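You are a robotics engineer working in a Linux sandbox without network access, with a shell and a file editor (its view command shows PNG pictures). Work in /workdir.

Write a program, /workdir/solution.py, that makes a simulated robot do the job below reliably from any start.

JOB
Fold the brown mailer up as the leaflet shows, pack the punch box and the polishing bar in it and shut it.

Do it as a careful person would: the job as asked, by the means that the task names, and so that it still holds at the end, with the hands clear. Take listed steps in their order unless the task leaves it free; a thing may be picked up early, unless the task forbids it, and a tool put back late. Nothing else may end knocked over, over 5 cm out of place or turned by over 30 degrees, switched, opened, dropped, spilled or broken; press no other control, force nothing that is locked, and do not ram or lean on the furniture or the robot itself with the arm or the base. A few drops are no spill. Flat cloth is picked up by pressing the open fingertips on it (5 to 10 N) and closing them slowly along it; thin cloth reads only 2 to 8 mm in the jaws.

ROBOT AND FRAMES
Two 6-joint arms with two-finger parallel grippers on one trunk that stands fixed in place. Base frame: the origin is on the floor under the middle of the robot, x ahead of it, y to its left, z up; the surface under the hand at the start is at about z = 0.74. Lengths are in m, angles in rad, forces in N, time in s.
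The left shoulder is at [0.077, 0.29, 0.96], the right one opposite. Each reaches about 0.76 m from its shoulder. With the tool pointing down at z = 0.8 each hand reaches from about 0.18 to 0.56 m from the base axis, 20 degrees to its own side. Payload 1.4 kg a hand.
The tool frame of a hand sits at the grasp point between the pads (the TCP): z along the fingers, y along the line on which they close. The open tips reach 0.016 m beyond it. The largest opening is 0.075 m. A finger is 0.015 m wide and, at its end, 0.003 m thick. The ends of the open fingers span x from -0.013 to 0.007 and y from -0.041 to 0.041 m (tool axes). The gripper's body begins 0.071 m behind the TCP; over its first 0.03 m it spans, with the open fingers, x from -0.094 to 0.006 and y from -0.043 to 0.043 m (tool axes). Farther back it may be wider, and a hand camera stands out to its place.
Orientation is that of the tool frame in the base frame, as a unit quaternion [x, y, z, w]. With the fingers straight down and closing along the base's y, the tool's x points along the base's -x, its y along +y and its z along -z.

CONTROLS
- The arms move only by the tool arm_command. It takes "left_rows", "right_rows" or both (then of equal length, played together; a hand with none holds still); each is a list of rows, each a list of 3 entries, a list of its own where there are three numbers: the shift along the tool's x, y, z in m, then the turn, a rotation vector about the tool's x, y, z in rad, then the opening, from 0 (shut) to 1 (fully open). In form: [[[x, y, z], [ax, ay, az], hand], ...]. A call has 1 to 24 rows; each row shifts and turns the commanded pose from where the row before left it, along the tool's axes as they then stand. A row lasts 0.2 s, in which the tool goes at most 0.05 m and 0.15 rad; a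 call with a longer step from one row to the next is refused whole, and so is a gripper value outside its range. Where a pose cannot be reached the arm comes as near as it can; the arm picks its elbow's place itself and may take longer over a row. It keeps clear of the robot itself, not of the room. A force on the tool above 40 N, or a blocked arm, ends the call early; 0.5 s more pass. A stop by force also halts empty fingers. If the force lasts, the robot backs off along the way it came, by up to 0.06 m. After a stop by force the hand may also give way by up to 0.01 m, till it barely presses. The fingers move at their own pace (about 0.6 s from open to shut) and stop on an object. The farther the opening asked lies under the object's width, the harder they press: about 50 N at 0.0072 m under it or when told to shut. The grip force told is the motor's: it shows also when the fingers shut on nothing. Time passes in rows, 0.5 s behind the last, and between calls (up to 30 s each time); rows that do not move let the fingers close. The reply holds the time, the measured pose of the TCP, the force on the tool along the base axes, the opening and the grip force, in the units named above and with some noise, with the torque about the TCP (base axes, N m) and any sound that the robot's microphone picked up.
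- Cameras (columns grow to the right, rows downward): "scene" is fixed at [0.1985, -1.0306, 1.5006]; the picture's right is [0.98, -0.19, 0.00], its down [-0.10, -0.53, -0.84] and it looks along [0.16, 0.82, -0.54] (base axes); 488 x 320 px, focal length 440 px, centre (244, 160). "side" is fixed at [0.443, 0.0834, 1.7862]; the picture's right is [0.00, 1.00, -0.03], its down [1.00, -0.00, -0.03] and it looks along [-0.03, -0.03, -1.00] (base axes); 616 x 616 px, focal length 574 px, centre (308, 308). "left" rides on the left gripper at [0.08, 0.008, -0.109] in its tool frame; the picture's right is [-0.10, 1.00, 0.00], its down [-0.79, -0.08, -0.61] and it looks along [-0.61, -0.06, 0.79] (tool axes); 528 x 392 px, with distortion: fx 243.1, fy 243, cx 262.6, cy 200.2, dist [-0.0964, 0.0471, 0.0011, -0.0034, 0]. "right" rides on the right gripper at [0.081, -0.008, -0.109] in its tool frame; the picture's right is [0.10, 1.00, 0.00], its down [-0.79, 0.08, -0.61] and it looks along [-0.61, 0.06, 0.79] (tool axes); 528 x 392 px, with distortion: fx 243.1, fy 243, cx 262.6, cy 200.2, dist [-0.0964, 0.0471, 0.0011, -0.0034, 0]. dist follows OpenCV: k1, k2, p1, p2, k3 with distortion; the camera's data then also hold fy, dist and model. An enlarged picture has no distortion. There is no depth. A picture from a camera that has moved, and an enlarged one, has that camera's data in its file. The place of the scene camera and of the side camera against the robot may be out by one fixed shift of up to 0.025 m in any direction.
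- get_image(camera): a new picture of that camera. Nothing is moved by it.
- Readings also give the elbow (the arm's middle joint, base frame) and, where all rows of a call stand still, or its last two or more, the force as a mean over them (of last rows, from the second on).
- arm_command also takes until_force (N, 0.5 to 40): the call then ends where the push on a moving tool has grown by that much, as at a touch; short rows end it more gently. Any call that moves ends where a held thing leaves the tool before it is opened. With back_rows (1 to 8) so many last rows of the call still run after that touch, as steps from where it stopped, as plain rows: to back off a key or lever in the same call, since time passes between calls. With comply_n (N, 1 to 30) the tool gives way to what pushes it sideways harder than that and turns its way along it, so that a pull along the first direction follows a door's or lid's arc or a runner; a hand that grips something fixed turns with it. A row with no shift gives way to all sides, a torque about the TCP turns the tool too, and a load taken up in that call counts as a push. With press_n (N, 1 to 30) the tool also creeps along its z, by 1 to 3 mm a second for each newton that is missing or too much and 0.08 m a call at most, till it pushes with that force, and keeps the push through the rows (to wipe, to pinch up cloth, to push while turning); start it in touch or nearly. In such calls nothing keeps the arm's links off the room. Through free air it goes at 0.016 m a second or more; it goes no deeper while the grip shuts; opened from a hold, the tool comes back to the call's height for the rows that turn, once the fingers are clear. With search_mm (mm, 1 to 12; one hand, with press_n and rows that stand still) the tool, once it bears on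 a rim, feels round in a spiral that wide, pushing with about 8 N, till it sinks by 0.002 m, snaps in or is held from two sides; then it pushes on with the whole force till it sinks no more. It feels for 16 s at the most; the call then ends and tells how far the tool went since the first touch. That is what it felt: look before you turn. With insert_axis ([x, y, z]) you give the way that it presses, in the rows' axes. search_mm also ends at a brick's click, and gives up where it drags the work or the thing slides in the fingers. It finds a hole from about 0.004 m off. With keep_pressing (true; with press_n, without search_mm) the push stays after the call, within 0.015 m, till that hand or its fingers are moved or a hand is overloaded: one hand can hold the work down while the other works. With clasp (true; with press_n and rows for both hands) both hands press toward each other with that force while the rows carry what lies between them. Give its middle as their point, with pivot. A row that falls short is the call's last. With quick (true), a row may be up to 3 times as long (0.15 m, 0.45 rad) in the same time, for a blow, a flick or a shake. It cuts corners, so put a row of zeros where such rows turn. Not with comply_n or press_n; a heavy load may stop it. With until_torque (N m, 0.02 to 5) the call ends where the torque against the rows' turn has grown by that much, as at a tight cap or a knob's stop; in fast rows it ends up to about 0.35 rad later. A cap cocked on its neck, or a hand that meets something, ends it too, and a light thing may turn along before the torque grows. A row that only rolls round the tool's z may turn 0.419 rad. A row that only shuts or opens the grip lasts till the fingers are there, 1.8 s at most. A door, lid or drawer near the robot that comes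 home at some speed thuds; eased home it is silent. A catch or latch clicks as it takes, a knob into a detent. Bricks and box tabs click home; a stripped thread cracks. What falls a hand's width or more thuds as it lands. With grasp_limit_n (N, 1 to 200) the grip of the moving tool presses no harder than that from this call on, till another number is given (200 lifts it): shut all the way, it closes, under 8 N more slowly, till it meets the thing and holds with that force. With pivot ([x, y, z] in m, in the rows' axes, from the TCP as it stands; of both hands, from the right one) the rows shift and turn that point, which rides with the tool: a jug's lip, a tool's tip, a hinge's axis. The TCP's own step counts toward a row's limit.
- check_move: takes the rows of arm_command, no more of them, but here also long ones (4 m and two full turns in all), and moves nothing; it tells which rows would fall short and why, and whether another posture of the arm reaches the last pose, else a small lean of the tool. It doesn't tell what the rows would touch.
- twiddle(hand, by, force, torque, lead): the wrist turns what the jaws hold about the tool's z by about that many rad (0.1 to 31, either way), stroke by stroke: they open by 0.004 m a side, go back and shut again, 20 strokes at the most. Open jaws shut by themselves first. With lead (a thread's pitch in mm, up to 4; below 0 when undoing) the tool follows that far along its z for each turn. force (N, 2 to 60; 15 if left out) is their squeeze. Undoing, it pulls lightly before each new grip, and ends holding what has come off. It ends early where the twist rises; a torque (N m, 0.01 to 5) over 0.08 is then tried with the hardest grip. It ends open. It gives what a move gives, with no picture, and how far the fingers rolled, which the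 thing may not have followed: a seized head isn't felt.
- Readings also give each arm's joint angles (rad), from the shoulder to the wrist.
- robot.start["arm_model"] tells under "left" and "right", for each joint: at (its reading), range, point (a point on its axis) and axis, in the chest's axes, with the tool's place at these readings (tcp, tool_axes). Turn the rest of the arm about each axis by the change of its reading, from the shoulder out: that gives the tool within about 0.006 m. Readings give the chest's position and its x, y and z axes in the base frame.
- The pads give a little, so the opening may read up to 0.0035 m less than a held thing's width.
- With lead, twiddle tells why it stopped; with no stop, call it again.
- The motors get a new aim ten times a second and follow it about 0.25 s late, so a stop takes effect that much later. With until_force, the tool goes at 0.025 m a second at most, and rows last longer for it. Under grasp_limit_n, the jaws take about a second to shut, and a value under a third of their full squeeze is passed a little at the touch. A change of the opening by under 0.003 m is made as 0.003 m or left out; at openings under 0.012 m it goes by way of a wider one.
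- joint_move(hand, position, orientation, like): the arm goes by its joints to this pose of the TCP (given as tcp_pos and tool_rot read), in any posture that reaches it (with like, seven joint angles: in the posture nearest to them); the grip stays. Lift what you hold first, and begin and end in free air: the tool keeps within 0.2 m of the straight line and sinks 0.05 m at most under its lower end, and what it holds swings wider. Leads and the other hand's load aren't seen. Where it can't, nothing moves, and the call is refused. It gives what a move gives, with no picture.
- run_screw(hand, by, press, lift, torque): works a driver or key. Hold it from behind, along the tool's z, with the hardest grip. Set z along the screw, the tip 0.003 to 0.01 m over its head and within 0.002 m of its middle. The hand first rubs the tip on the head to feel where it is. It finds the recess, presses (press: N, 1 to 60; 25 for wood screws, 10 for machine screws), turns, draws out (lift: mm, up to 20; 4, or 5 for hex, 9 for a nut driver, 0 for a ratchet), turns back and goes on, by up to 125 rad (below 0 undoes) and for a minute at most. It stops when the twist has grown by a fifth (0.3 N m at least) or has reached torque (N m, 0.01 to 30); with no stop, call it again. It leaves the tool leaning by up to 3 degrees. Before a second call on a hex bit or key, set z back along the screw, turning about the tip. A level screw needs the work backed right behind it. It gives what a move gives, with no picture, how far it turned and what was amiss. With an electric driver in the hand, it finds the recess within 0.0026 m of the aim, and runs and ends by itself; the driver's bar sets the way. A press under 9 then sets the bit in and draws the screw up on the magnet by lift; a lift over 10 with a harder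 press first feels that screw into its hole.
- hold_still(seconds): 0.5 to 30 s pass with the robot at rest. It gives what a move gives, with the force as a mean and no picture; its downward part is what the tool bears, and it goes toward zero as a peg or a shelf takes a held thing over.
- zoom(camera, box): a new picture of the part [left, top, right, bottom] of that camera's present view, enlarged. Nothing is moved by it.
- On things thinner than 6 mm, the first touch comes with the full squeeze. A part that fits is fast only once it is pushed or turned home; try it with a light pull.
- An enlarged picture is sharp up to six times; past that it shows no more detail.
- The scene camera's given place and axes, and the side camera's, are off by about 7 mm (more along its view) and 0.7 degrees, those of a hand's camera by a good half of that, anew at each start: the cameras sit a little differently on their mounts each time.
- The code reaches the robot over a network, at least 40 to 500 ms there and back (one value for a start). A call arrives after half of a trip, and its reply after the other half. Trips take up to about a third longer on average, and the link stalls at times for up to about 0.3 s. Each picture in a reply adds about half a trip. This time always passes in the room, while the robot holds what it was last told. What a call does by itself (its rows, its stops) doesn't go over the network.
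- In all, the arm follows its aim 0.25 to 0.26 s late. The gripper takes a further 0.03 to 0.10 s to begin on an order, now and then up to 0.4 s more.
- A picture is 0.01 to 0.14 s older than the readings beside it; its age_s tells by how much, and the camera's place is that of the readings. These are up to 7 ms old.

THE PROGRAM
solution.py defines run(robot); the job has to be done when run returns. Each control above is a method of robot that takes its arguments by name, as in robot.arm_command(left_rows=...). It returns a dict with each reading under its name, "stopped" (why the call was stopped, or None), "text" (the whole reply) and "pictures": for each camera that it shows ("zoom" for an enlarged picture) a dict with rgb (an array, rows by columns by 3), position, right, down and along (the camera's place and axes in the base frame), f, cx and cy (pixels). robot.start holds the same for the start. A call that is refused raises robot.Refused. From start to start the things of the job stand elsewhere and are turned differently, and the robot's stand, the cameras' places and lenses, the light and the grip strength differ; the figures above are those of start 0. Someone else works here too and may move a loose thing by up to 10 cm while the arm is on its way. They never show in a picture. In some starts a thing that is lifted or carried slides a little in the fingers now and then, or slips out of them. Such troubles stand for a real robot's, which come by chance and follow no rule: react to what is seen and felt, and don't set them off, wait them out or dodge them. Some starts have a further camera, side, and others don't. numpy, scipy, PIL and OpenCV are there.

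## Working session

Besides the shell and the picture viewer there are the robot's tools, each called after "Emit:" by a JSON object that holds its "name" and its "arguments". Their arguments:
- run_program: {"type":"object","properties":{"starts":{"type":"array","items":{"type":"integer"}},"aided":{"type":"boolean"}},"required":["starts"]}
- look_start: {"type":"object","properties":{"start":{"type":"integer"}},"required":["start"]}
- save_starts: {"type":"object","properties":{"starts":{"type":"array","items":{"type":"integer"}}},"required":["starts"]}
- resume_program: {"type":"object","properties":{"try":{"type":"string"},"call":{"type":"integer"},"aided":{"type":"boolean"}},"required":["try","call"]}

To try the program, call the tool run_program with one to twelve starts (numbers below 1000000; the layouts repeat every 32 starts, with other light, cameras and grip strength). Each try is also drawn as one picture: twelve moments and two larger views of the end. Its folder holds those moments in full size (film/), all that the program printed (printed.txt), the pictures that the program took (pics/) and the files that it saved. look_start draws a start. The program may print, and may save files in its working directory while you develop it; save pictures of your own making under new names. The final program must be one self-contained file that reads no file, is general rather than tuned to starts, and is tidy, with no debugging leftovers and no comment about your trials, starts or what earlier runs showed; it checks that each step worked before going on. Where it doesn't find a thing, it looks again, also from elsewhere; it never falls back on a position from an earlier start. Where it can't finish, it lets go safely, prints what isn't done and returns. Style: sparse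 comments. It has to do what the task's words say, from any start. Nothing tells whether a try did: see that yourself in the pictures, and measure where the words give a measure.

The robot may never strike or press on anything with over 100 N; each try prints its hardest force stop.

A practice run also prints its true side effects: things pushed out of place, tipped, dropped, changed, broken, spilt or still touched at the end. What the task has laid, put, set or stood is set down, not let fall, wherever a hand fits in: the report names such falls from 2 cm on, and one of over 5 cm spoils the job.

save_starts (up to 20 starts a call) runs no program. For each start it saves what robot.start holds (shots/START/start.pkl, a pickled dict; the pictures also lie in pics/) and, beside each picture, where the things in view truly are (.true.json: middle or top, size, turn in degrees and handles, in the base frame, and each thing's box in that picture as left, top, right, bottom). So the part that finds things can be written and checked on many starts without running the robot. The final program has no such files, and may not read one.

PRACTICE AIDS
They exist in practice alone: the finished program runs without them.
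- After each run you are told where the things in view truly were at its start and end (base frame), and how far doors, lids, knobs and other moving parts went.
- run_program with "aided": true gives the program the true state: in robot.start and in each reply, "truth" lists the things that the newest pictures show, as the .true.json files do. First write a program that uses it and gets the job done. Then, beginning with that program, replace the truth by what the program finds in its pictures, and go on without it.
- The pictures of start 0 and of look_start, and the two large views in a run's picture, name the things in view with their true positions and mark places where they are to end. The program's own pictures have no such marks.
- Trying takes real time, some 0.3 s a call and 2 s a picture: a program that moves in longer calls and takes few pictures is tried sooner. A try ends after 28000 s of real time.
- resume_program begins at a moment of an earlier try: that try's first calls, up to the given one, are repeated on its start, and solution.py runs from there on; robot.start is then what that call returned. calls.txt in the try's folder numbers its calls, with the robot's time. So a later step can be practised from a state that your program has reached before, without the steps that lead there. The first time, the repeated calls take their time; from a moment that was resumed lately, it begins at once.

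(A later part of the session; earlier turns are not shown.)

Emit:
{"name": "run_program", "arguments": {"starts": [64003,64007,64010,64011,64013,64014,64016,64017,64018,64021,64022,64025]}}

```text
start 64003: the program ran to its end; ended at 935 s after 459 calls; force stops 0; side effects: none; picture: runs/082_start64003/film.png
truly, at the start (base frame, m): brown mailer middle [0.55, 0.114, 0.741], turned 133.0 degrees; punch box middle [0.633, 0.289, 0.748], turned -179.0 degrees; brown mailer inside top [0.547, 0.111, 0.743], turned 133.0 degrees; polishing bar middle [0.525, -0.283, 0.748], turned -59.0 degrees; brown mailer tuck flap middle [0.386, -0.038, 0.741], turned to -0.0 degrees (shut 90.0, open 0.0); brown mailer right inner wall middle [0.433, 0.241, 0.741], turned to -0.0 degrees (shut 90.0, open 0.0); brown mailer right wall top middle [0.455, 0.217, 0.741], turned to -0.0 degrees (shut 90.0, open 0.0); brown mailer lid middle [0.438, 0.01, 0.741], turned to -0.0 degrees (shut 90.0, open 0.0); brown mailer right back ear middle [0.43, 0.133, 0.741], turned to 0.0 degrees (shut 90.0, open 0.0); brown mailer right outer wall middle [0.477, 0.193, 0.741], turned to -0.0 degrees (shut 90.0, open 0.0); brown mailer right lid wing middle [0.379, 0.075, 0.741], turned to 0.0 degrees (shut 90.0, open 0.0); brown mailer left lid wing middle [0.499, -0.054, 0.741], turned to 0.0 degrees (shut 90.0, open 0.0); brown mailer right front ear middle [0.541, 0.235, 0.741], turned to -0.0 degrees (shut 90.0, open 0.0); brown mailer back wall middle [0.494, 0.061, 0.741], turned to -0.0 degrees (shut 90.0, open 0.0); brown mailer left back ear middle [0.56, -0.008, 0.741], turned to 0.0 degrees (shut 90.0, open 0.0); brown mailer front wall middle [0.607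, 0.166, 0.741], turned to 0.0 degrees (shut 90.0, open 0.0)
truly, at the end (base frame, m): brown mailer middle [0.447, -0.003, 0.741], turned -87.0 degrees; punch box middle [0.452, 0.0, 0.751], turned 97.0 degrees; brown mailer inside top [0.451, -0.003, 0.743], turned -87.0 degrees; polishing bar middle [0.454, -0.001, 0.768], turned 89.0 degrees; brown mailer left wall top middle [0.443, 0.072, 0.8], turned to 94.0 degrees (shut 90.0, open 0.0); brown mailer right wall top middle [0.45, -0.078, 0.8], turned to 93.2 degrees (shut 90.0, open 0.0); brown mailer right front ear middle [0.423, -0.079, 0.77], turned to 89.4 degrees (shut 90.0, open 0.0); brown mailer left front ear middle [0.415, 0.071, 0.77], turned to 89.4 degrees (shut 90.0, open 0.0); brown mailer left outer wall middle [0.443, 0.076, 0.771], turned to 89.5 degrees (shut 90.0, open 0.0); brown mailer right outer wall middle [0.451, -0.081, 0.771], turned to 89.5 degrees (shut 90.0, open 0.0); brown mailer left inner wall middle [0.443, 0.069, 0.771], turned to 85.3 degrees (shut 90.0, open 0.0); brown mailer left lid wing middle [0.445, 0.064, 0.777], turned to 90.5 degrees (shut 90.0, open 0.0); brown mailer right inner wall middle [0.45, -0.074, 0.771], turned to 86.1 degrees (shut 90.0, open 0.0); brown mailer right lid wing middle [0.452, -0.068, 0.777], turned to 92.9 degrees (shut 90.0, open 0.0); brown mailer left back ear middle [0.469, 0.074, 0.769], turned to 89.4 degrees (shut 90.0, open 0.0); brown mailer right back ear middle [0.477, -0.076, 0.769], turned to 89.4 degrees (shut 90.0, open 0.0)
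truly, parts that move: brown mailer tuck flap turns from 90 (shut) to 0 (open) degrees: -0 at the start, -11.4 to 128.6 on the way, 88.1 at the end; brown mailer right inner wall turns from 90 (shut) to 0 (open) degrees: -0 at the start, -0.5 to 111.5 on the way, 86.1 at the end; brown mailer right wall top turns from 90 (shut) to 0 (open) degrees: -0 at the start, -0.6 to 94.8 on the way, 93.2 at the end; brown mailer lid turns from 90 (shut) to 0 (open) degrees: -0 at the start, -3.4 to 91.5 on the way, 91.5 at the end; brown mailer right back ear turns from 90 (shut) to 0 (open) degrees: 0 at the start, -0.3 to 151.6 on the way, 89.4 at the end; brown mailer right outer wall turns from 90 (shut) to 0 (open) degrees: -0 at the start, -1 to 90.4 on the way, 89.5 at the end; brown mailer right lid wing turns from 90 (shut) to 0 (open) degrees: 0 at the start, 0 to 162.9 on the way, 92.9 at the end; brown mailer left lid wing turns from 90 (shut) to 0 (open) degrees: 0 at the start, -0.4 to 158.6 on the way, 90.5 at the end

start 64007: the program ran to its end; ended at 945 s after 414 calls; force stops 0; side effects: none; picture: runs/082_start64007/film.png
truly, at the start (base frame, m): brown mailer middle [0.412, 0.085, 0.741], turned -171.0 degrees; punch box middle [0.44, 0.376, 0.748], turned 0.0 degrees; brown mailer inside top [0.412, 0.081, 0.743], turned -171.0 degrees; polishing bar middle [0.492, -0.244, 0.748], turned -50.0 degrees; white tray middle [0.45, -0.56, 0.752], turned -90.0 degrees; brown mailer tuck flap middle [0.445, -0.136, 0.741], turned to -0.0 degrees (shut 90.0, open 0.0); battery cover middle [0.48, 0.685, 0.77], turned -90.0 degrees; battery cell middle [0.575, 0.585, 0.765], turned 90.0 degrees; brown mailer right lid wing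 middle [0.347, -0.078, 0.741], turned to 0.0 degrees (shut 90.0, open 0.0)
truly, at the end (base frame, m): brown mailer middle [0.413, 0.009, 0.741], turned -84.0 degrees; punch box middle [0.413, 0.01, 0.751], turned -82.0 degrees; brown mailer inside top [0.417, 0.009, 0.743], turned -84.0 degrees; polishing bar middle [0.416, 0.008, 0.768], turned -85.0 degrees; brown mailer left wall top middle [0.405, 0.084, 0.8], turned to 93.7 degrees (shut 90.0, open 0.0); brown mailer right wall top middle [0.421, -0.066, 0.8], turned to 92.4 degrees (shut 90.0, open 0.0); brown mailer left front ear middle [0.378, 0.081, 0.77], turned to 89.4 degrees (shut 90.0, open 0.0); brown mailer left outer wall middle [0.405, 0.087, 0.771], turned to 89.5 degrees (shut 90.0, open 0.0); brown mailer right front ear middle [0.394, -0.069, 0.77], turned to 89.4 degrees (shut 90.0, open 0.0); brown mailer left inner wall middle [0.406, 0.08, 0.771], turned to 85.6 degrees (shut 90.0, open 0.0); brown mailer left lid wing middle [0.408, 0.075, 0.777], turned to 91.7 degrees (shut 90.0, open 0.0); brown mailer right outer wall middle [0.422, -0.069, 0.771], turned to 89.5 degrees (shut 90.0, open 0.0); brown mailer left back ear middle [0.432, 0.086, 0.769], turned to 89.4 degrees (shut 90.0, open 0.0); brown mailer right inner wall middle [0.421, -0.062, 0.771], turned to 86.9 degrees (shut 90.0, open 0.0); brown mailer right lid wing middle [0.422, -0.056, 0.777], turned to 93.2 degrees (shut 90.0, open 0.0); brown mailer right back ear middle [0.447, -0.063, 0.769], turned to 89.4 degrees (shut 90.0, open 0.0)
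truly, parts that move: brown mailer tuck flap turns from 90 (shut) to 0 (open) degrees: -0 at the start, -11.7 to 131.4 on the way, 88.1 at the end; brown mailer right lid wing turns from 90 (shut) to 0 (open) degrees: 0 at the start, 0 to 162.4 on the way, 93.2 at the end; brown mailer right front ear turns from 90 (shut) to 0 (open) degrees: -0 at the start, -1.6 to 162.7 on the way, 89.4 at the end; brown mailer front wall turns from 90 (shut) to 0 (open) degrees: 0 at the start, 0 to 135.7 on the way, 89.1 at the end; brown mailer left front ear turns from 90 (shut) to 0 (open) degrees: -0 at the start, -1.7 to 162.8 on the way, 89.4 at the end; brown mailer right outer wall turns from 90 (shut) to 0 (open) degrees: -0 at the start, -0.1 to 90.5 on the way, 89.5 at the end; brown mailer right wall top turns from 90 (shut) to 0 (open) degrees: -0 at the start, -0.1 to 94.9 on the way, 92.4 at the end; brown mailer right inner wall turns from 90 (shut) to 0 (open) degrees: -0 at the start, -0.1 to 111.4 on the way, 86.9 at the end

start 64010: the program ran to its end; ended at 851 s after 406 calls; force stops 0; side effects: none; picture: runs/082_start64010/film.png
truly, at the start (base frame, m): brown mailer middle [0.408, -0.044, 0.742], turned -49.0 degrees; punch box middle [0.349, 0.269, 0.748], turned -157.0 degrees; brown mailer inside top [0.411, -0.041, 0.743], turned -49.0 degrees; polishing bar middle [0.319, -0.34, 0.748], turned 123.0 degrees; brown mailer left inner wall middle [0.295, 0.087, 0.742], turned to -0.0 degrees (shut 90.0, open 0.0); brown mailer right front ear middle [0.413, -0.165, 0.742], turned to -0.0 degrees (shut 90.0, open 0.0); brown mailer left wall top middle [0.316, 0.063, 0.742], turned to -0.0 degrees (shut 90.0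, open 0.0); brown mailer left outer wall middle [0.337, 0.038, 0.742], turned to -0.0 degrees (shut 90.0, open 0.0); brown mailer left back ear middle [0.403, 0.078, 0.742], turned to 0.0 degrees (shut 90.0, open 0.0); brown mailer front wall middle [0.35, -0.094, 0.742], turned to 0.0 degrees (shut 90.0, open 0.0); brown mailer right outer wall middle [0.479, -0.125, 0.742], turned to -0.0 degrees (shut 90.0, open 0.0); brown mailer right wall top middle [0.5, -0.15, 0.742], turned to -0.0 degrees (shut 90.0, open 0.0); brown mailer left front ear middle [0.288, -0.021, 0.742], turned to -0.0 degrees (shut 90.0, open 0.0); brown mailer right inner wall middle [0.521, -0.174, 0.742], turned to -0.0 degrees (shut 90.0, open 0.0); brown mailer left lid wing middle [0.465, 0.123, 0.742], turned to -0.0 degrees (shut 90.0, open 0.0); brown mailer back wall middle [0.466, 0.007, 0.742], turned to -0.0 degrees (shut 90.0, open 0.0)
truly, at the end (base frame, m): brown mailer middle [0.427, -0.003, 0.741], turned -83.0 degrees; punch box middle [0.43, 0.001, 0.751], turned 100.0 degrees; brown mailer inside top [0.431, -0.002, 0.743], turned -83.0 degrees; polishing bar middle [0.432, -0.002, 0.768], turned -87.0 degrees; brown mailer left wall top middle [0.418, 0.072, 0.8], turned to 93.6 degrees (shut 90.0, open 0.0); brown mailer right wall top middle [0.435, -0.078, 0.8], turned to 93.2 degrees (shut 90.0, open 0.0); brown mailer left front ear middle [0.391, 0.069, 0.77], turned to 89.4 degrees (shut 90.0, open 0.0); brown mailer left outer wall middle [0.418, 0.075, 0.771], turned to 89.5 degrees (shut 90.0, open 0.0); brown mailer right front ear middle [0.408, -0.081, 0.77], turned to 89.4 degrees (shut 90.0, open 0.0); brown mailer left inner wall middle [0.419,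 0.068, 0.771], turned to 85.7 degrees (shut 90.0, open 0.0); brown mailer left lid wing middle [0.421, 0.063, 0.777], turned to 91.2 degrees (shut 90.0, open 0.0); brown mailer right outer wall middle [0.436, -0.081, 0.771], turned to 89.5 degrees (shut 90.0, open 0.0); brown mailer left back ear middle [0.444, 0.075, 0.769], turned to 89.4 degrees (shut 90.0, open 0.0); brown mailer right inner wall middle [0.435, -0.074, 0.771], turned to 86.1 degrees (shut 90.0, open 0.0); brown mailer right lid wing middle [0.436, -0.068, 0.777], turned to 94.7 degrees (shut 90.0, open 0.0); brown mailer right back ear middle [0.461, -0.075, 0.769], turned to 89.4 degrees (shut 90.0, open 0.0)
truly, parts that move: brown mailer left inner wall turns from 90 (shut) to 0 (open) degrees: -0 at the start, -0 to 111 on the way, 85.7 at the end; brown mailer right front ear turns from 90 (shut) to 0 (open) degrees: -0 at the start, -2.8 to 161.9 on the way, 89.4 at the end; brown mailer left wall top turns from 90 (shut) to 0 (open) degrees: -0 at the start, -0 to 99.1 on the way, 93.6 at the end; brown mailer left outer wall turns from 90 (shut) to 0 (open) degrees: -0 at the start, -0.1 to 90.5 on the way, 89.5 at the end; brown mailer left back ear turns from 90 (shut) to 0 (open) degrees: 0 at the start, -0.2 to 155 on the way, 89.4 at the end; brown mailer front wall turns from 90 (shut) to 0 (open) degrees: 0 at the start, 0 to 135.9 on the way, 89.1 at the end; brown mailer right outer wall turns from 90 (shut) to 0 (open) degrees: -0 at the start, -0.2 to 90.4 on the way, 89.5 at the end; brown mailer right wall top turns from 90 (shut) to 0 (open) degrees: -0 at the start, -0 to 95.1 on the way, 93.2 at the end

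start 64011: the program ran to its end; ended at 827 s after 415 calls; force stops 0; side effects: none; picture: runs/082_start64011/film.png
truly, at the start (base frame, m): brown mailer middle [0.49, -0.096, 0.741], turned 30.0 degrees; punch box middle [0.475, 0.252, 0.748], turned 44.0 degrees; brown mailer inside top [0.488, -0.092, 0.743], turned 30.0 degrees; polishing bar middle [0.5, -0.392, 0.748], turned 42.0 degrees; brown mailer tuck flap middle [0.377, 0.098, 0.741], turned to -0.0 degrees (shut 90.0, open 0.0); brown mailer left lid wing middle [0.337, -0.008, 0.741], turned to 0.0 degrees (shut 90.0, open 0.0); brown mailer lid middle [0.413, 0.036, 0.741], turned to -0.0 degrees (shut 90.0, open 0.0); brown mailer right lid wing middle [0.49, 0.08, 0.741], turned to 0.0 degrees (shut 90.0, open 0.0); brown mailer back wall middle [0.451, -0.029, 0.741], turned to -0.0 degrees (shut 90.0, open 0.0); brown mailer left back ear middle [0.369, -0.078, 0.741], turned to 0.0 degrees (shut 90.0, open 0.0); brown mailer left inner wall middle [0.34, -0.182, 0.741], turned to -0.0 degrees (shut 90.0, open 0.0); brown mailer left wall top middle [0.368, -0.166, 0.741], turned to -0.0 degrees (shut 90.0, open 0.0); brown mailer left outer wall middle [0.396, -0.15, 0.741], turned to -0.0 degrees (shut 90.0, open 0.0); brown mailer left front ear middle [0.445, -0.209, 0.741], turned to -0.0 degrees (shut 90.0, open 0.0); brown mailer right back ear middle [0.534, 0.017, 0.741], turned to 0.0 degrees (shut 90.0, open 0.0); brown mailer front wall middle [0.528, -0.162, 0.741], turned to 0.0 degrees (shut 90.0, open 0.0)
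truly, at the end (base frame, m): brown mailer middle [0.423, -0.001, 0.741], turned -87.0 degrees; punch box middle [0.428, 0.001, 0.751], turned -84.0 degrees; brown mailer inside top [0.427, -0.001, 0.743], turned -87.0 degrees; polishing bar middle [0.428, 0.003, 0.768], turned 98.0 degrees; brown mailer left wall top middle [0.419, 0.074, 0.8], turned to 93.9 degrees (shut 90.0, open 0.0); brown mailer right wall top middle [0.427, -0.076, 0.8], turned to 93.0 degrees (shut 90.0, open 0.0); brown mailer left front ear middle [0.392, 0.072, 0.77], turned to 89.4 degrees (shut 90.0, open 0.0); brown mailer right front ear middle [0.4, -0.078, 0.77], turned to 89.4 degrees (shut 90.0, open 0.0); brown mailer left outer wall middle [0.419, 0.077, 0.771], turned to 89.5 degrees (shut 90.0, open 0.0); brown mailer right outer wall middle [0.428, -0.08, 0.771], turned to 89.5 degrees (shut 90.0, open 0.0); brown mailer left inner wall middle [0.419, 0.07, 0.771], turned to 85.4 degrees (shut 90.0, open 0.0); brown mailer left lid wing middle [0.421, 0.066, 0.777], turned to 90.3 degrees (shut 90.0, open 0.0); brown mailer right inner wall middle [0.427, -0.072, 0.771], turned to 86.3 degrees (shut 90.0, open 0.0); brown mailer right lid wing middle [0.429, -0.067, 0.777], turned to 92.8 degrees (shut 90.0, open 0.0); brown mailer left back ear middle [0.445, 0.075, 0.769], turned to 89.4 degrees (shut 90.0, open 0.0); brown mailer right back ear middle [0.454, -0.075, 0.769], turned to 89.4 degrees (shut 90.0, open 0.0)
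truly, parts that move: brown mailer tuck flap turns from 90 (shut) to 0 (open) degrees: -0 at the start, -12.9 to 132.7 on the way, 88.1 at the end; brown mailer left lid wing turns from 90 (shut) to 0 (open) degrees: 0 at the start, -0.3 to 158.7 on the way, 90.3 at the end; brown mailer lid turns from 90 (shut) to 0 (open) degrees: -0 at the start, -2.9 to 91.5 on the way, 91.5 at the end; brown mailer right lid wing turns from 90 (shut) to 0 (open) degrees: 0 at the start, 0 to 163.1 on the way, 92.8 at the end; brown mailer back wall turns from 90 (shut) to 0 (open) degrees: -0 at the start, -0.5 to 131.9 on the way, 91.3 at the end; brown mailer left back ear turns from 90 (shut) to 0 (open) degrees: 0 at the start, 0 to 154.3 on the way, 89.4 at the end; brown mailer left inner wall turns from 90 (shut) to 0 (open) degrees: -0 at the start, -0.1 to 111.1 on the way, 85.4 at the end; brown mailer left wall top turns from 90 (shut) to 0 (open) degrees: -0 at the start, -0.2 to 99.2 on the way, 93.9 at the end

start 64013: the program ran to its end; ended at 957 s after 411 calls; force stops 0; side effects: none; picture: runs/082_start64013/film.png
truly, at the start (base frame, m): brown mailer middle [0.444, 0.075, 0.741], turned 52.0 degrees; punch box middle [0.511, 0.339, 0.748], turned -148.0 degrees; brown mailer inside top [0.441, 0.077, 0.743], turned 52.0 degrees; polishing bar middle [0.367, -0.192, 0.748], turned 99.0 degrees; brown mailer left inner wall middle [0.336, -0.061, 0.741], turned to -0.0 degrees (shut 90.0, open 0.0); brown mailer right lid wing middle [0.379, 0.239, 0.741], turned to 0.0 degrees (shut 90.0, open 0.0); brown mailer left wall top middle [0.356, -0.036, 0.741], turned to -0.0 degrees (shut 90.0, open 0.0); brown mailer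 lid middle [0.324, 0.17, 0.741], turned to -0.0 degrees (shut 90.0, open 0.0); brown mailer left outer wall middle [0.377, -0.01, 0.741], turned to -0.0 degrees (shut 90.0, open 0.0); brown mailer tuck flap middle [0.268, 0.214, 0.741], turned to -0.0 degrees (shut 90.0, open 0.0); brown mailer right back ear middle [0.444, 0.197, 0.741], turned to 0.0 degrees (shut 90.0, open 0.0); brown mailer left back ear middle [0.325, 0.047, 0.741], turned to 0.0 degrees (shut 90.0, open 0.0); brown mailer back wall middle [0.383, 0.123, 0.741], turned to -0.0 degrees (shut 90.0, open 0.0); brown mailer left front ear middle [0.444, -0.047, 0.741], turned to -0.0 degrees (shut 90.0, open 0.0); brown mailer left lid wing middle [0.27, 0.1, 0.741], turned to 0.0 degrees (shut 90.0, open 0.0); brown mailer right outer wall middle [0.511, 0.16, 0.741], turned to -0.0 degrees (shut 90.0, open 0.0)
truly, at the end (base frame, m): brown mailer middle [0.434, -0.003, 0.741], turned -84.0 degrees; punch box middle [0.438, -0.007, 0.751], turned 100.0 degrees; brown mailer inside top [0.438, -0.003, 0.743], turned -84.0 degrees; polishing bar middle [0.438, -0.005, 0.768], turned 93.0 degrees; brown mailer left wall top middle [0.426, 0.072, 0.8], turned to 93.3 degrees (shut 90.0, open 0.0); brown mailer right wall top middle [0.442, -0.078, 0.8], turned to 92.2 degrees (shut 90.0, open 0.0); brown mailer left front ear middle [0.399, 0.069, 0.77], turned to 89.4 degrees (shut 90.0, open 0.0); brown mailer left outer wall middle [0.426, 0.075, 0.771], turned to 89.5 degrees (shut 90.0, open 0.0); brown mailer right front ear middle [0.414, -0.081, 0.77], turned to 89.4 degrees (shut 90.0, open 0.0); brown mailer left inner wall middle [0.427, 0.068, 0.771], turned to 86.0 degrees (shut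 90.0, open 0.0); brown mailer left lid wing middle [0.429, 0.063, 0.777], turned to 91.4 degrees (shut 90.0, open 0.0); brown mailer right outer wall middle [0.442, -0.081, 0.771], turned to 89.5 degrees (shut 90.0, open 0.0); brown mailer left back ear middle [0.452, 0.074, 0.769], turned to 89.4 degrees (shut 90.0, open 0.0); brown mailer right inner wall middle [0.441, -0.074, 0.771], turned to 87.1 degrees (shut 90.0, open 0.0); brown mailer right lid wing middle [0.442, -0.068, 0.777], turned to 94.0 degrees (shut 90.0, open 0.0); brown mailer right back ear middle [0.468, -0.075, 0.769], turned to 89.4 degrees (shut 90.0, open 0.0)
truly, parts that move: brown mailer left inner wall turns from 90 (shut) to 0 (open) degrees: -0 at the start, -0 to 111.6 on the way, 86 at the end; brown mailer right lid wing turns from 90 (shut) to 0 (open) degrees: 0 at the start, 0 to 163.8 on the way, 94 at the end; brown mailer left wall top turns from 90 (shut) to 0 (open) degrees: -0 at the start, -0 to 98.7 on the way, 93.3 at the end; brown mailer lid turns from 90 (shut) to 0 (open) degrees: -0 at the start, -5.3 to 91.5 on the way, 91.5 at the end; brown mailer left outer wall turns from 90 (shut) to 0 (open) degrees: -0 at the start, -0.2 to 90.4 on the way, 89.5 at the end; brown mailer tuck flap turns from 90 (shut) to 0 (open) degrees: -0 at the start, -11.8 to 129 on the way, 88.1 at the end; brown mailer right back ear turns from 90 (shut) to 0 (open) degrees: 0 at the start, -1 to 153.5 on the way, 89.4 at the end; brown mailer left back ear turns from 90 (shut) to 0 (open) degrees: 0 at the start, 0 to 154 on the way, 89.4 at the end
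raise the lid: stopped in row 16 (right hand): the held thing left the tool; the commanded pose is now the measured one

start 64014: the program ran to its end; ended at 868 s after 401 calls; force stops 0; side effects: none; picture: runs/082_start64014/film.png
truly, at the start (base frame, m): brown mailer middle [0.454, -0.078, 0.741], turned -109.0 degrees; punch box middle [0.5, 0.285, 0.748], turned -52.0 degrees; brown mailer inside top [0.458, -0.079, 0.743], turned -109.0 degrees; polishing bar middle [0.461, -0.39, 0.748], turned 148.0 degrees; brown mailer right front ear middle [0.351, -0.143, 0.741], turned to -0.0 degrees (shut 90.0, open 0.0); brown mailer right wall top middle [0.407, -0.211, 0.741], turned to -0.0 degrees (shut 90.0, open 0.0); brown mailer right outer wall middle [0.418, -0.18, 0.741], turned to -0.0 degrees (shut 90.0, open 0.0); brown mailer right inner wall middle [0.396, -0.241, 0.741], turned to -0.0 degrees (shut 90.0, open 0.0); brown mailer left front ear middle [0.414, 0.037, 0.741], turned to -0.0 degrees (shut 90.0, open 0.0); brown mailer front wall middle [0.381, -0.053, 0.741], turned to 0.0 degrees (shut 90.0, open 0.0); brown mailer right back ear middle [0.493, -0.193, 0.741], turned to 0.0 degrees (shut 90.0, open 0.0); brown mailer back wall middle [0.527, -0.104, 0.741], turned to -0.0 degrees (shut 90.0, open 0.0); brown mailer left wall top middle [0.501, 0.055, 0.741], turned to -0.0 degrees (shut 90.0, open 0.0); brown mailer left outer wall middle [0.49, 0.024, 0.741], turned to -0.0 degrees (shut 90.0, open 0.0); brown mailer left inner wall middle [0.511, 0.085, 0.741], turned to -0.0 degrees (shut 90.0, open 0.0); brown mailer right lid wing middle [0.568, -0.212, 0.741], turned to 0.0 degrees (shut 90.0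, open 0.0)
truly, at the end (base frame, m): brown mailer middle [0.418, 0.004, 0.741], turned -89.0 degrees; punch box middle [0.425, 0.004, 0.751], turned -86.0 degrees; brown mailer inside top [0.422, 0.005, 0.743], turned -89.0 degrees; polishing bar middle [0.424, 0.006, 0.768], turned -93.0 degrees; brown mailer left wall top middle [0.417, 0.08, 0.8], turned to 93.4 degrees (shut 90.0, open 0.0); brown mailer right wall top middle [0.419, -0.071, 0.8], turned to 92.7 degrees (shut 90.0, open 0.0); brown mailer left front ear middle [0.39, 0.079, 0.77], turned to 89.4 degrees (shut 90.0, open 0.0); brown mailer right front ear middle [0.392, -0.071, 0.77], turned to 89.4 degrees (shut 90.0, open 0.0); brown mailer left outer wall middle [0.417, 0.083, 0.771], turned to 89.5 degrees (shut 90.0, open 0.0); brown mailer right outer wall middle [0.419, -0.074, 0.771], turned to 89.5 degrees (shut 90.0, open 0.0); brown mailer left inner wall middle [0.417, 0.076, 0.771], turned to 85.9 degrees (shut 90.0, open 0.0); brown mailer left lid wing middle [0.419, 0.071, 0.777], turned to 91.3 degrees (shut 90.0, open 0.0); brown mailer right inner wall middle [0.419, -0.067, 0.771], turned to 86.6 degrees (shut 90.0, open 0.0); brown mailer right lid wing middle [0.421, -0.062, 0.777], turned to 92.2 degrees (shut 90.0, open 0.0); brown mailer left back ear middle [0.443, 0.08, 0.769], turned to 89.4 degrees (shut 90.0, open 0.0); brown mailer right back ear middle [0.446, -0.07, 0.769], turned to 89.4 degrees (shut 90.0, open 0.0)
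truly, parts that move: brown mailer right front ear turns from 90 (shut) to 0 (open) degrees: -0 at the start, -1.1 to 163.5 on the way, 89.4 at the end; brown mailer right wall top turns from 90 (shut) to 0 (open) degrees: -0 at the start, -0.2 to 94.6 on the way, 92.7 at the end; brown mailer right outer wall turns from 90 (shut) to 0 (open) degrees: -0 at the start, -0.1 to 90.4 on the way, 89.5 at the end; brown mailer right inner wall turns from 90 (shut) to 0 (open) degrees: -0 at the start, -0.1 to 110.7 on the way, 86.6 at the end; brown mailer left front ear turns from 90 (shut) to 0 (open) degrees: -0 at the start, -2.8 to 161.3 on the way, 89.4 at the end; brown mailer front wall turns from 90 (shut) to 0 (open) degrees: 0 at the start, 0 to 135.2 on the way, 89.1 at the end; brown mailer right back ear turns from 90 (shut) to 0 (open) degrees: 0 at the start, 0 to 151 on the way, 89.4 at the end; brown mailer back wall turns from 90 (shut) to 0 (open) degrees: -0 at the start, -0.3 to 133.9 on the way, 91.3 at the end

start 64016: the program ran to its end; ended at 840 s after 408 calls; force stops 0; side effects: none; picture: runs/082_start64016/film.png
truly, at the start (base frame, m): brown mailer middle [0.475, 0.006, 0.741], turned -126.0 degrees; punch box middle [0.521, 0.248, 0.748], turned 177.0 degrees; brown mailer inside top [0.478, 0.004, 0.743], turned -126.0 degrees; polishing bar middle [0.507, -0.378, 0.748], turned -110.0 degrees; brown mailer right inner wall middle [0.372, -0.133, 0.741], turned to -0.0 degrees (shut 90.0, open 0.0); brown mailer right wall top middle [0.391, -0.107, 0.741], turned to -0.0 degrees (shut 90.0, open 0.0); brown mailer right outer wall middle [0.411, -0.081, 0.741], turned to -0.0 degrees (shut 90.0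, open 0.0); brown mailer right back ear middle [0.479, -0.115, 0.741], turned to 0.0 degrees (shut 90.0, open 0.0); brown mailer right lid wing middle [0.545, -0.155, 0.741], turned to 0.0 degrees (shut 90.0, open 0.0); brown mailer right front ear middle [0.357, -0.026, 0.741], turned to -0.0 degrees (shut 90.0, open 0.0); brown mailer back wall middle [0.537, -0.039, 0.741], turned to -0.0 degrees (shut 90.0, open 0.0); brown mailer lid middle [0.597, -0.084, 0.741], turned to -0.0 degrees (shut 90.0, open 0.0); brown mailer front wall middle [0.413, 0.052, 0.741], turned to 0.0 degrees (shut 90.0, open 0.0); brown mailer tuck flap middle [0.655, -0.126, 0.741], turned to -0.0 degrees (shut 90.0, open 0.0); brown mailer left back ear middle [0.592, 0.039, 0.741], turned to 0.0 degrees (shut 90.0, open 0.0); brown mailer left lid wing middle [0.65, -0.013, 0.741], turned to 0.0 degrees (shut 90.0, open 0.0)
truly, at the end (base frame, m): brown mailer middle [0.437, 0.0, 0.741], turned -89.0 degrees; punch box middle [0.445, 0.003, 0.751], turned 93.0 degrees; brown mailer inside top [0.441, 0.0, 0.743], turned -89.0 degrees; polishing bar middle [0.441, 0.009, 0.768], turned -92.0 degrees; brown mailer left wall top middle [0.436, 0.075, 0.8], turned to 93.8 degrees (shut 90.0, open 0.0); brown mailer right wall top middle [0.438, -0.075, 0.8], turned to 92.3 degrees (shut 90.0, open 0.0); brown mailer left front ear middle [0.409, 0.075, 0.77], turned to 89.4 degrees (shut 90.0, open 0.0); brown mailer left outer wall middle [0.436, 0.079, 0.771], turned to 89.5 degrees (shut 90.0, open 0.0); brown mailer right front ear middle [0.41, -0.075, 0.77], turned to 89.4 degrees (shut 90.0, open 0.0); brown mailer left inner wall middle [0.436, 0.072, 0.771], turned to 85.4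 degrees (shut 90.0, open 0.0); brown mailer left lid wing middle [0.438, 0.067, 0.777], turned to 90.5 degrees (shut 90.0, open 0.0); brown mailer right outer wall middle [0.438, -0.078, 0.771], turned to 89.5 degrees (shut 90.0, open 0.0); brown mailer left back ear middle [0.462, 0.076, 0.769], turned to 89.4 degrees (shut 90.0, open 0.0); brown mailer right inner wall middle [0.438, -0.071, 0.771], turned to 87.0 degrees (shut 90.0, open 0.0); brown mailer right lid wing middle [0.439, -0.066, 0.777], turned to 91.8 degrees (shut 90.0, open 0.0); brown mailer right back ear middle [0.464, -0.075, 0.769], turned to 89.4 degrees (shut 90.0, open 0.0)
truly, parts that move: brown mailer right inner wall turns from 90 (shut) to 0 (open) degrees: -0 at the start, -0.1 to 110.7 on the way, 87 at the end; brown mailer right wall top turns from 90 (shut) to 0 (open) degrees: -0 at the start, -0.1 to 94.9 on the way, 92.3 at the end; brown mailer right outer wall turns from 90 (shut) to 0 (open) degrees: -0 at the start, -0 to 90.4 on the way, 89.5 at the end; brown mailer right back ear turns from 90 (shut) to 0 (open) degrees: 0 at the start, -0.6 to 154.5 on the way, 89.4 at the end; brown mailer right lid wing turns from 90 (shut) to 0 (open) degrees: 0 at the start, -0.1 to 161.5 on the way, 91.8 at the end; brown mailer right front ear turns from 90 (shut) to 0 (open) degrees: -0 at the start, -1.2 to 162.8 on the way, 89.4 at the end; brown mailer back wall turns from 90 (shut) to 0 (open) degrees: -0 at the start, -0.3 to 134.7 on the way, 91.3 at the end; brown mailer lid turns from 90 (shut) to 0 (open) degrees: -0 at the start, -3.9 to 91.5 on the way, 91.5 at the end

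start 64017: the program ran to its end; ended at 887 s after 440 calls; force stops 0; side effects: none; picture: runs/082_start64017/film.png
truly, at the start (base frame, m): brown mailer middle [0.463, 0.029, 0.741], turned -68.0 degrees; punch box middle [0.431, 0.304, 0.748], turned -24.0 degrees; brown mailer inside top [0.467, 0.03, 0.743], turned -68.0 degrees; polishing bar middle [0.567, -0.361, 0.748], turned 110.0 degrees; brown mailer left front ear middle [0.358, 0.089, 0.741], turned to -0.0 degrees (shut 90.0, open 0.0); brown mailer left wall top middle [0.41, 0.159, 0.741], turned to -0.0 degrees (shut 90.0, open 0.0); brown mailer left inner wall middle [0.398, 0.189, 0.741], turned to -0.0 degrees (shut 90.0, open 0.0); brown mailer left outer wall middle [0.423, 0.129, 0.741], turned to -0.0 degrees (shut 90.0, open 0.0); brown mailer front wall middle [0.392, 0.0, 0.741], turned to 0.0 degrees (shut 90.0, open 0.0); brown mailer left back ear middle [0.497, 0.145, 0.741], turned to 0.0 degrees (shut 90.0, open 0.0); brown mailer back wall middle [0.535, 0.058, 0.741], turned to -0.0 degrees (shut 90.0, open 0.0); brown mailer right front ear middle [0.429, -0.088, 0.741], turned to -0.0 degrees (shut 90.0, open 0.0); brown mailer left lid wing middle [0.571, 0.168, 0.741], turned to 0.0 degrees (shut 90.0, open 0.0); brown mailer right outer wall middle [0.504, -0.072, 0.741], turned to -0.0 degrees (shut 90.0, open 0.0); brown mailer lid middle [0.605, 0.086, 0.741], turned to -0.0 degrees (shut 90.0, open 0.0); brown mailer right back ear middle [0.569, -0.032, 0.741], turned to 0.0 degrees (shut 90.0, open 0.0)
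truly, at the end (base frame, m): brown mailer middle [0.426, 0.005, 0.741], turned -87.0 degrees; punch box middle [0.431, 0.006, 0.751], turned -82.0 degrees; brown mailer inside top [0.43, 0.005, 0.743], turned -87.0 degrees; polishing bar middle [0.431, 0.006, 0.768], turned -91.0 degrees; brown mailer left wall top middle [0.422, 0.08, 0.8], turned to 93.7 degrees (shut 90.0, open 0.0); brown mailer right wall top middle [0.43, -0.07, 0.8], turned to 93.8 degrees (shut 90.0, open 0.0); brown mailer left front ear middle [0.395, 0.079, 0.77], turned to 89.4 degrees (shut 90.0, open 0.0); brown mailer left outer wall middle [0.422, 0.084, 0.771], turned to 89.5 degrees (shut 90.0, open 0.0); brown mailer right front ear middle [0.403, -0.071, 0.77], turned to 89.4 degrees (shut 90.0, open 0.0); brown mailer left inner wall middle [0.422, 0.076, 0.771], turned to 85.6 degrees (shut 90.0, open 0.0); brown mailer left lid wing middle [0.424, 0.072, 0.777], turned to 90.3 degrees (shut 90.0, open 0.0); brown mailer right outer wall middle [0.43, -0.073, 0.771], turned to 89.5 degrees (shut 90.0, open 0.0); brown mailer left back ear middle [0.448, 0.082, 0.769], turned to 89.4 degrees (shut 90.0, open 0.0); brown mailer right inner wall middle [0.43, -0.066, 0.771], turned to 85.5 degrees (shut 90.0, open 0.0); brown mailer right lid wing middle [0.431, -0.061, 0.777], turned to 92.3 degrees (shut 90.0, open 0.0); brown mailer right back ear middle [0.456, -0.068, 0.769], turned to 89.4 degrees (shut 90.0, open 0.0)
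truly, parts that move: brown mailer left front ear turns from 90 (shut) to 0 (open) degrees: -0 at the start, -1.1 to 160.1 on the way, 89.4 at the end; brown mailer left wall top turns from 90 (shut) to 0 (open) degrees: -0 at the start, -0.1 to 99.3 on the way, 93.7 at the end; brown mailer left inner wall turns from 90 (shut) to 0 (open) degrees: -0 at the start, -0.1 to 110.6 on the way, 85.6 at the end; brown mailer left outer wall turns from 90 (shut) to 0 (open) degrees: -0 at the start, -0.3 to 90.4 on the way, 89.5 at the end; brown mailer front wall turns from 90 (shut) to 0 (open) degrees: 0 at the start, 0 to 135.2 on the way, 89.1 at the end; brown mailer left back ear turns from 90 (shut) to 0 (open) degrees: 0 at the start, 0 to 156.1 on the way, 89.4 at the end; brown mailer back wall turns from 90 (shut) to 0 (open) degrees: -0 at the start, -0.5 to 130.9 on the way, 91.3 at the end; brown mailer right front ear turns from 90 (shut) to 0 (open) degrees: -0 at the start, -1.5 to 162.8 on the way, 89.4 at the end

start 64018: the program ran to its end; ended at 892 s after 405 calls; force stops 0; side effects: none; picture: runs/082_start64018/film.png
truly, at the start (base frame, m): brown mailer middle [0.404, 0.054, 0.741], turned -77.0 degrees; punch box middle [0.453, 0.417, 0.748], turned 173.0 degrees; brown mailer inside top [0.408, 0.055, 0.743], turned -77.0 degrees; polishing bar middle [0.35, -0.281, 0.748], turned -74.0 degrees; brown mailer left front ear middle [0.309, 0.13, 0.741], turned to -0.0 degrees (shut 90.0, open 0.0); brown mailer left wall top middle [0.372, 0.191, 0.741], turned to -0.0 degrees (shut 90.0, open 0.0); brown mailer left outer wall middle [0.379, 0.159, 0.741], turned to -0.0 degrees (shut 90.0, open 0.0);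 brown mailer left inner wall middle [0.364, 0.222, 0.741], turned to -0.0 degrees (shut 90.0, open 0.0); brown mailer front wall middle [0.329, 0.036, 0.741], turned to 0.0 degrees (shut 90.0, open 0.0); brown mailer left back ear middle [0.455, 0.164, 0.741], turned to 0.0 degrees (shut 90.0, open 0.0); brown mailer right front ear middle [0.352, -0.056, 0.741], turned to -0.0 degrees (shut 90.0, open 0.0); brown mailer back wall middle [0.479, 0.071, 0.741], turned to -0.0 degrees (shut 90.0, open 0.0); brown mailer right outer wall middle [0.428, -0.051, 0.741], turned to -0.0 degrees (shut 90.0, open 0.0); brown mailer right wall top middle [0.436, -0.083, 0.741], turned to -0.0 degrees (shut 90.0, open 0.0); brown mailer right inner wall middle [0.443, -0.114, 0.741], turned to -0.0 degrees (shut 90.0, open 0.0); brown mailer left lid wing middle [0.532, 0.174, 0.741], turned to 0.0 degrees (shut 90.0, open 0.0)
truly, at the end (base frame, m): brown mailer middle [0.416, 0.005, 0.741], turned -88.0 degrees; punch box middle [0.421, 0.009, 0.751], turned 95.0 degrees; brown mailer inside top [0.42, 0.005, 0.743], turned -88.0 degrees; polishing bar middle [0.419, 0.007, 0.768], turned 89.0 degrees; brown mailer left wall top middle [0.413, 0.08, 0.8], turned to 93.5 degrees (shut 90.0, open 0.0); brown mailer right wall top middle [0.418, -0.07, 0.8], turned to 93.5 degrees (shut 90.0, open 0.0); brown mailer left front ear middle [0.385, 0.079, 0.77], turned to 89.4 degrees (shut 90.0, open 0.0); brown mailer right front ear middle [0.391, -0.071, 0.77], turned to 89.4 degrees (shut 90.0, open 0.0); brown mailer left outer wall middle [0.413, 0.083, 0.771], turned to 89.5 degrees (shut 90.0, open 0.0); brown mailer right outer wall middle [0.418, -0.074, 0.771],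 turned to 89.5 degrees (shut 90.0, open 0.0); brown mailer left inner wall middle [0.413, 0.076, 0.771], turned to 85.8 degrees (shut 90.0, open 0.0); brown mailer left lid wing middle [0.415, 0.071, 0.777], turned to 91.1 degrees (shut 90.0, open 0.0); brown mailer right inner wall middle [0.418, -0.067, 0.771], turned to 85.8 degrees (shut 90.0, open 0.0); brown mailer right lid wing middle [0.42, -0.061, 0.777], turned to 93.1 degrees (shut 90.0, open 0.0); brown mailer left back ear middle [0.439, 0.081, 0.769], turned to 89.4 degrees (shut 90.0, open 0.0); brown mailer right back ear middle [0.445, -0.069, 0.769], turned to 89.4 degrees (shut 90.0, open 0.0)
truly, parts that move: brown mailer left front ear turns from 90 (shut) to 0 (open) degrees: -0 at the start, -0.9 to 162.9 on the way, 89.4 at the end; brown mailer left wall top turns from 90 (shut) to 0 (open) degrees: -0 at the start, -0 to 99.3 on the way, 93.5 at the end; brown mailer left outer wall turns from 90 (shut) to 0 (open) degrees: -0 at the start, -0.1 to 90.4 on the way, 89.5 at the end; brown mailer left inner wall turns from 90 (shut) to 0 (open) degrees: -0 at the start, -0 to 111.6 on the way, 85.8 at the end; brown mailer front wall turns from 90 (shut) to 0 (open) degrees: 0 at the start, 0 to 135 on the way, 89.1 at the end; brown mailer left back ear turns from 90 (shut) to 0 (open) degrees: 0 at the start, 0 to 156.2 on the way, 89.4 at the end; brown mailer right front ear turns from 90 (shut) to 0 (open) degrees: -0 at the start, -2.7 to 163.5 on the way, 89.4 at the end; brown mailer back wall turns from 90 (shut) to 0 (open) degrees: -0 at the start, -0.1 to 134.2 on the way, 91.3 at the end

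start 64021: the program ran to its end; ended at 904 s after 399 calls; force stops 0; side effects: none; picture: runs/082_start64021/film.png
truly, at the start (base frame, m): brown mailer middle [0.416, -0.013, 0.741], turned 149.0 degrees; punch box middle [0.363, 0.238, 0.748], turned -128.0 degrees; brown mailer inside top [0.414, -0.016, 0.743], turned 149.0 degrees; polishing bar middle [0.341, -0.309, 0.748], turned 11.0 degrees; brown mailer lid middle [0.338, -0.144, 0.741], turned to -0.0 degrees (shut 90.0, open 0.0); brown mailer left lid wing middle [0.414, -0.189, 0.741], turned to 0.0 degrees (shut 90.0, open 0.0); brown mailer tuck flap middle [0.302, -0.206, 0.741], turned to -0.0 degrees (shut 90.0, open 0.0); brown mailer back wall middle [0.377, -0.079, 0.741], turned to -0.0 degrees (shut 90.0, open 0.0); brown mailer left back ear middle [0.46, -0.127, 0.741], turned to 0.0 degrees (shut 90.0, open 0.0); brown mailer right lid wing middle [0.262, -0.099, 0.741], turned to 0.0 degrees (shut 90.0, open 0.0); brown mailer right back ear middle [0.295, -0.029, 0.741], turned to 0.0 degrees (shut 90.0, open 0.0); brown mailer right inner wall middle [0.267, 0.075, 0.741], turned to -0.0 degrees (shut 90.0, open 0.0); brown mailer right front ear middle [0.372, 0.101, 0.741], turned to -0.0 degrees (shut 90.0, open 0.0); brown mailer right wall top middle [0.295, 0.059, 0.741], turned to -0.0 degrees (shut 90.0, open 0.0); brown mailer left outer wall middle [0.509, -0.068, 0.741], turned to -0.0 degrees (shut 90.0, open 0.0); brown mailer right outer wall middle [0.323, 0.042, 0.741], turned to -0.0 degrees (shut 90.0, open 0.0)
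truly, at the end (base frame, m): brown mailer middle [0.427, 0.0, 0.741], turned -85.0 degrees; punch box middle [0.431, 0.005, 0.751], turned 98.0 degrees; brown mailer inside top [0.431, 0.001, 0.743], turned -85.0 degrees; polishing bar middle [0.426, -0.001, 0.768], turned 93.0 degrees; brown mailer left wall top middle [0.419, 0.075, 0.8], turned to 93.6 degrees (shut 90.0, open 0.0); brown mailer right wall top middle [0.434, -0.075, 0.8], turned to 93.0 degrees (shut 90.0, open 0.0); brown mailer left front ear middle [0.392, 0.072, 0.77], turned to 89.4 degrees (shut 90.0, open 0.0); brown mailer right front ear middle [0.406, -0.077, 0.77], turned to 89.4 degrees (shut 90.0, open 0.0); brown mailer left outer wall middle [0.419, 0.078, 0.771], turned to 89.5 degrees (shut 90.0, open 0.0); brown mailer left lid wing middle [0.422, 0.067, 0.777], turned to 89.5 degrees (shut 90.0, open 0.0); brown mailer left inner wall middle [0.42, 0.071, 0.771], turned to 85.7 degrees (shut 90.0, open 0.0); brown mailer right outer wall middle [0.434, -0.078, 0.771], turned to 89.5 degrees (shut 90.0, open 0.0); brown mailer right inner wall middle [0.433, -0.071, 0.771], turned to 86.3 degrees (shut 90.0, open 0.0); brown mailer left back ear middle [0.446, 0.078, 0.769], turned to 89.4 degrees (shut 90.0, open 0.0); brown mailer right lid wing middle [0.434, -0.066, 0.777], turned to 91.8 degrees (shut 90.0, open 0.0); battery cell middle [0.525, 0.485, 0.765], turned 90.0 degrees
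truly, parts that move: brown mailer lid turns from 90 (shut) to 0 (open) degrees: -0 at the start, -1.4 to 91.5 on the way, 91.5 at the end; brown mailer left lid wing turns from 90 (shut) to 0 (open) degrees: 0 at the start, -0.8 to 156.5 on the way, 89.5 at the end; brown mailer tuck flap turns from 90 (shut) to 0 (open) degrees: -0 at the start, -11.7 to 127.4 on the way, 88.1 at the end; brown mailer back wall turns from 90 (shut) to 0 (open) degrees: -0 at the start, -0.2 to 133.9 on the way, 91.3 at the end; brown mailer left back ear turns from 90 (shut) to 0 (open) degrees: 0 at the start, -0.9 to 154.8 on the way, 89.4 at the end; brown mailer right lid wing turns from 90 (shut) to 0 (open) degrees: 0 at the start, -3.1 to 160.5 on the way, 91.8 at the end; brown mailer right back ear turns from 90 (shut) to 0 (open) degrees: 0 at the start, 0 to 150.9 on the way, 89.4 at the end; brown mailer right inner wall turns from 90 (shut) to 0 (open) degrees: -0 at the start, -0 to 111.1 on the way, 86.3 at the end

start 64022: the program ran to its end; ended at 885 s after 404 calls; force stops 0; side effects: none; picture: runs/082_start64022/film.png
truly, at the start (base frame, m): brown mailer middle [0.405, -0.1, 0.741], turned -102.0 degrees; punch box middle [0.607, 0.183, 0.748], turned -27.0 degrees; brown mailer inside top [0.409, -0.101, 0.743], turned -102.0 degrees; polishing bar middle [0.538, -0.33, 0.748], turned 105.0 degrees; white tray middle [0.5, -0.66, 0.752], turned -90.0 degrees; brown mailer right inner wall middle [0.37, -0.27, 0.741], turned to -0.0 degrees (shut 90.0, open 0.0); battery cover middle [0.53, 0.585, 0.77], turned -90.0 degrees; brown mailer right wall top middle [0.377, -0.238, 0.741], turned to -0.0 degrees (shut 90.0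, open 0.0); battery cell middle [0.625, 0.485, 0.765], turned 90.0 degrees; brown mailer right outer wall middle [0.383, -0.206, 0.741], turned to -0.0 degrees (shut 90.0, open 0.0); battery cell middle [0.625, 0.54, 0.765], turned 90.0 degrees; brown mailer right front ear middle [0.312, -0.179, 0.741], turned to -0.0 degrees (shut 90.0, open 0.0); brown mailer right back ear middle [0.46, -0.209, 0.741], turned to 0.0 degrees (shut 90.0, open 0.0); battery cell middle [0.625, 0.595, 0.765], turned 90.0 degrees
truly, at the end (base frame, m): brown mailer middle [0.43, 0.006, 0.741], turned -88.0 degrees; punch box middle [0.434, 0.012, 0.751], turned -85.0 degrees; brown mailer inside top [0.434, 0.006, 0.743], turned -88.0 degrees; polishing bar middle [0.437, 0.009, 0.768], turned -91.0 degrees; brown mailer left wall top middle [0.427, 0.081, 0.8], turned to 93.7 degrees (shut 90.0, open 0.0); brown mailer right wall top middle [0.433, -0.069, 0.8], turned to 92.3 degrees (shut 90.0, open 0.0); brown mailer left front ear middle [0.4, 0.08, 0.77], turned to 89.4 degrees (shut 90.0, open 0.0); brown mailer left outer wall middle [0.427, 0.084, 0.771], turned to 89.5 degrees (shut 90.0, open 0.0); brown mailer right front ear middle [0.406, -0.07, 0.77], turned to 89.4 degrees (shut 90.0, open 0.0); brown mailer left inner wall middle [0.427, 0.077, 0.771], turned to 85.6 degrees (shut 90.0, open 0.0); brown mailer left lid wing middle [0.429, 0.072, 0.777], turned to 92.0 degrees (shut 90.0, open 0.0); brown mailer right outer wall middle [0.433, -0.072, 0.771], turned to 89.5 degrees (shut 90.0, open 0.0); brown mailer left back ear middle [0.453, 0.082, 0.769], turned to 89.4 degrees (shut 90.0, open 0.0); brown mailer right inner wall middle [0.433, -0.065, 0.771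], turned to 87.0 degrees (shut 90.0, open 0.0); brown mailer right lid wing middle [0.435, -0.06, 0.777], turned to 93.0 degrees (shut 90.0, open 0.0); brown mailer right back ear middle [0.46, -0.068, 0.769], turned to 89.4 degrees (shut 90.0, open 0.0)
truly, parts that move: brown mailer right inner wall turns from 90 (shut) to 0 (open) degrees: -0 at the start, -0.1 to 110.1 on the way, 87 at the end; brown mailer right wall top turns from 90 (shut) to 0 (open) degrees: -0 at the start, -0.1 to 94.9 on the way, 92.3 at the end; brown mailer right outer wall turns from 90 (shut) to 0 (open) degrees: -0 at the start, -0.1 to 90.4 on the way, 89.5 at the end; brown mailer right front ear turns from 90 (shut) to 0 (open) degrees: -0 at the start, -0.1 to 161.4 on the way, 89.4 at the end; brown mailer right back ear turns from 90 (shut) to 0 (open) degrees: 0 at the start, -0.2 to 155.4 on the way, 89.4 at the end; brown mailer left inner wall turns from 90 (shut) to 0 (open) degrees: -0 at the start, -0 to 111 on the way, 85.6 at the end; brown mailer left wall top turns from 90 (shut) to 0 (open) degrees: -0 at the start, -0 to 98.5 on the way, 93.7 at the end; brown mailer left front ear turns from 90 (shut) to 0 (open) degrees: -0 at the start, -2.9 to 162.9 on the way, 89.4 at the end

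start 64025: the program ran to its end; ended at 980 s after 466 calls; force stops 0; side effects: none; picture: runs/082_start64025/film.png
truly, at the start (base frame, m): brown mailer middle [0.451, -0.069, 0.741], turned -134.0 degrees; punch box middle [0.401, 0.117, 0.748], turned -49.0 degrees; brown mailer inside top [0.454, -0.072, 0.743], turned -134.0 degrees; polishing bar middle [0.411, -0.365, 0.748], turned -78.0 degrees; brown mailer front wall middle [0.396, -0.016, 0.741], turned to 0.0 degrees (shut 90.0, open 0.0); brown mailer left front ear middle [0.463, 0.052, 0.741], turned to -0.0 degrees (shut 90.0, open 0.0); brown mailer right front ear middle [0.331, -0.086, 0.741], turned to -0.0 degrees (shut 90.0, open 0.0); brown mailer right inner wall middle [0.331, -0.194, 0.741], turned to -0.0 degrees (shut 90.0, open 0.0); brown mailer right wall top middle [0.353, -0.171, 0.741], turned to -0.0 degrees (shut 90.0, open 0.0); brown mailer right outer wall middle [0.376, -0.147, 0.741], turned to -0.0 degrees (shut 90.0, open 0.0); brown mailer right back ear middle [0.439, -0.19, 0.741], turned to 0.0 degrees (shut 90.0, open 0.0); brown mailer left outer wall middle [0.526, 0.009, 0.741], turned to -0.0 degrees (shut 90.0, open 0.0); brown mailer left wall top middle [0.549, 0.032, 0.741], turned to -0.0 degrees (shut 90.0, open 0.0); brown mailer right lid wing middle [0.499, -0.238, 0.741], turned to 0.0 degrees (shut 90.0, open 0.0); brown mailer left inner wall middle [0.571, 0.055, 0.741], turned to -0.0 degrees (shut 90.0, open 0.0); brown mailer back wall middle [0.507, -0.123, 0.741], turned to -0.0 degrees (shut 90.0, open 0.0)
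truly, at the end (base frame, m): brown mailer middle [0.437, 0.004, 0.741], turned -84.0 degrees; punch box middle [0.44, 0.01, 0.751], turned -82.0 degrees; brown mailer inside top [0.441, 0.005, 0.743], turned -84.0 degrees; polishing bar middle [0.442, 0.009, 0.768], turned 92.0 degrees; brown mailer left wall top middle [0.429, 0.079, 0.8], turned to 93.4 degrees (shut 90.0, open 0.0); brown mailer right wall top middle [0.444, -0.07, 0.8], turned to 93.1 degrees (shut 90.0, open 0.0); brown mailer left front ear middle [0.402, 0.076, 0.77], turned to 89.4 degrees (shut 90.0, open 0.0); brown mailer right front ear middle [0.417, -0.073, 0.77], turned to 89.4 degrees (shut 90.0, open 0.0); brown mailer left outer wall middle [0.429, 0.083, 0.771], turned to 89.5 degrees (shut 90.0, open 0.0); brown mailer left inner wall middle [0.429, 0.075, 0.771], turned to 85.9 degrees (shut 90.0, open 0.0); brown mailer left lid wing middle [0.431, 0.071, 0.777], turned to 90.4 degrees (shut 90.0, open 0.0); brown mailer right outer wall middle [0.445, -0.074, 0.771], turned to 89.5 degrees (shut 90.0, open 0.0); brown mailer right inner wall middle [0.444, -0.067, 0.771], turned to 86.2 degrees (shut 90.0, open 0.0); brown mailer right lid wing middle [0.445, -0.061, 0.777], turned to 92.3 degrees (shut 90.0, open 0.0); brown mailer left back ear middle [0.455, 0.082, 0.769], turned to 89.4 degrees (shut 90.0, open 0.0); brown mailer right back ear middle [0.47, -0.068, 0.769], turned to 89.4 degrees (shut 90.0, open 0.0)
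truly, parts that move: brown mailer front wall turns from 90 (shut) to 0 (open) degrees: 0 at the start, 0 to 135.4 on the way, 89.1 at the end; brown mailer left front ear turns from 90 (shut) to 0 (open) degrees: -0 at the start, -1.4 to 163.8 on the way, 89.4 at the end; brown mailer right front ear turns from 90 (shut) to 0 (open) degrees: -0 at the start, -1.3 to 162.3 on the way, 89.4 at the end; brown mailer right inner wall turns from 90 (shut) to 0 (open) degrees: -0 at the start, -0.1 to 111.9 on the way, 86.2 at the end; brown mailer right wall top turns from 90 (shut) to 0 (open) degrees: -0 at the start, -0.1 to 95.1 on the way, 93.1 at the end; brown mailer right outer wall turns from 90 (shut) to 0 (open) degrees: -0 at the start, -0.1 to 90.5 on the way, 89.5 at the end; brown mailer right back ear turns from 90 (shut) to 0 (open) degrees: 0 at the start, 0 to 158.7 on the way, 89.4 at the end; brown mailer left outer wall turns from 90 (shut) to 0 (open) degrees: -0 at the start, -0.1 to 90.4 on the way, 89.5 at the end
pack the punch box: stopped in row 3 (left hand): the held thing left the tool; the commanded pose is now the measured one
```

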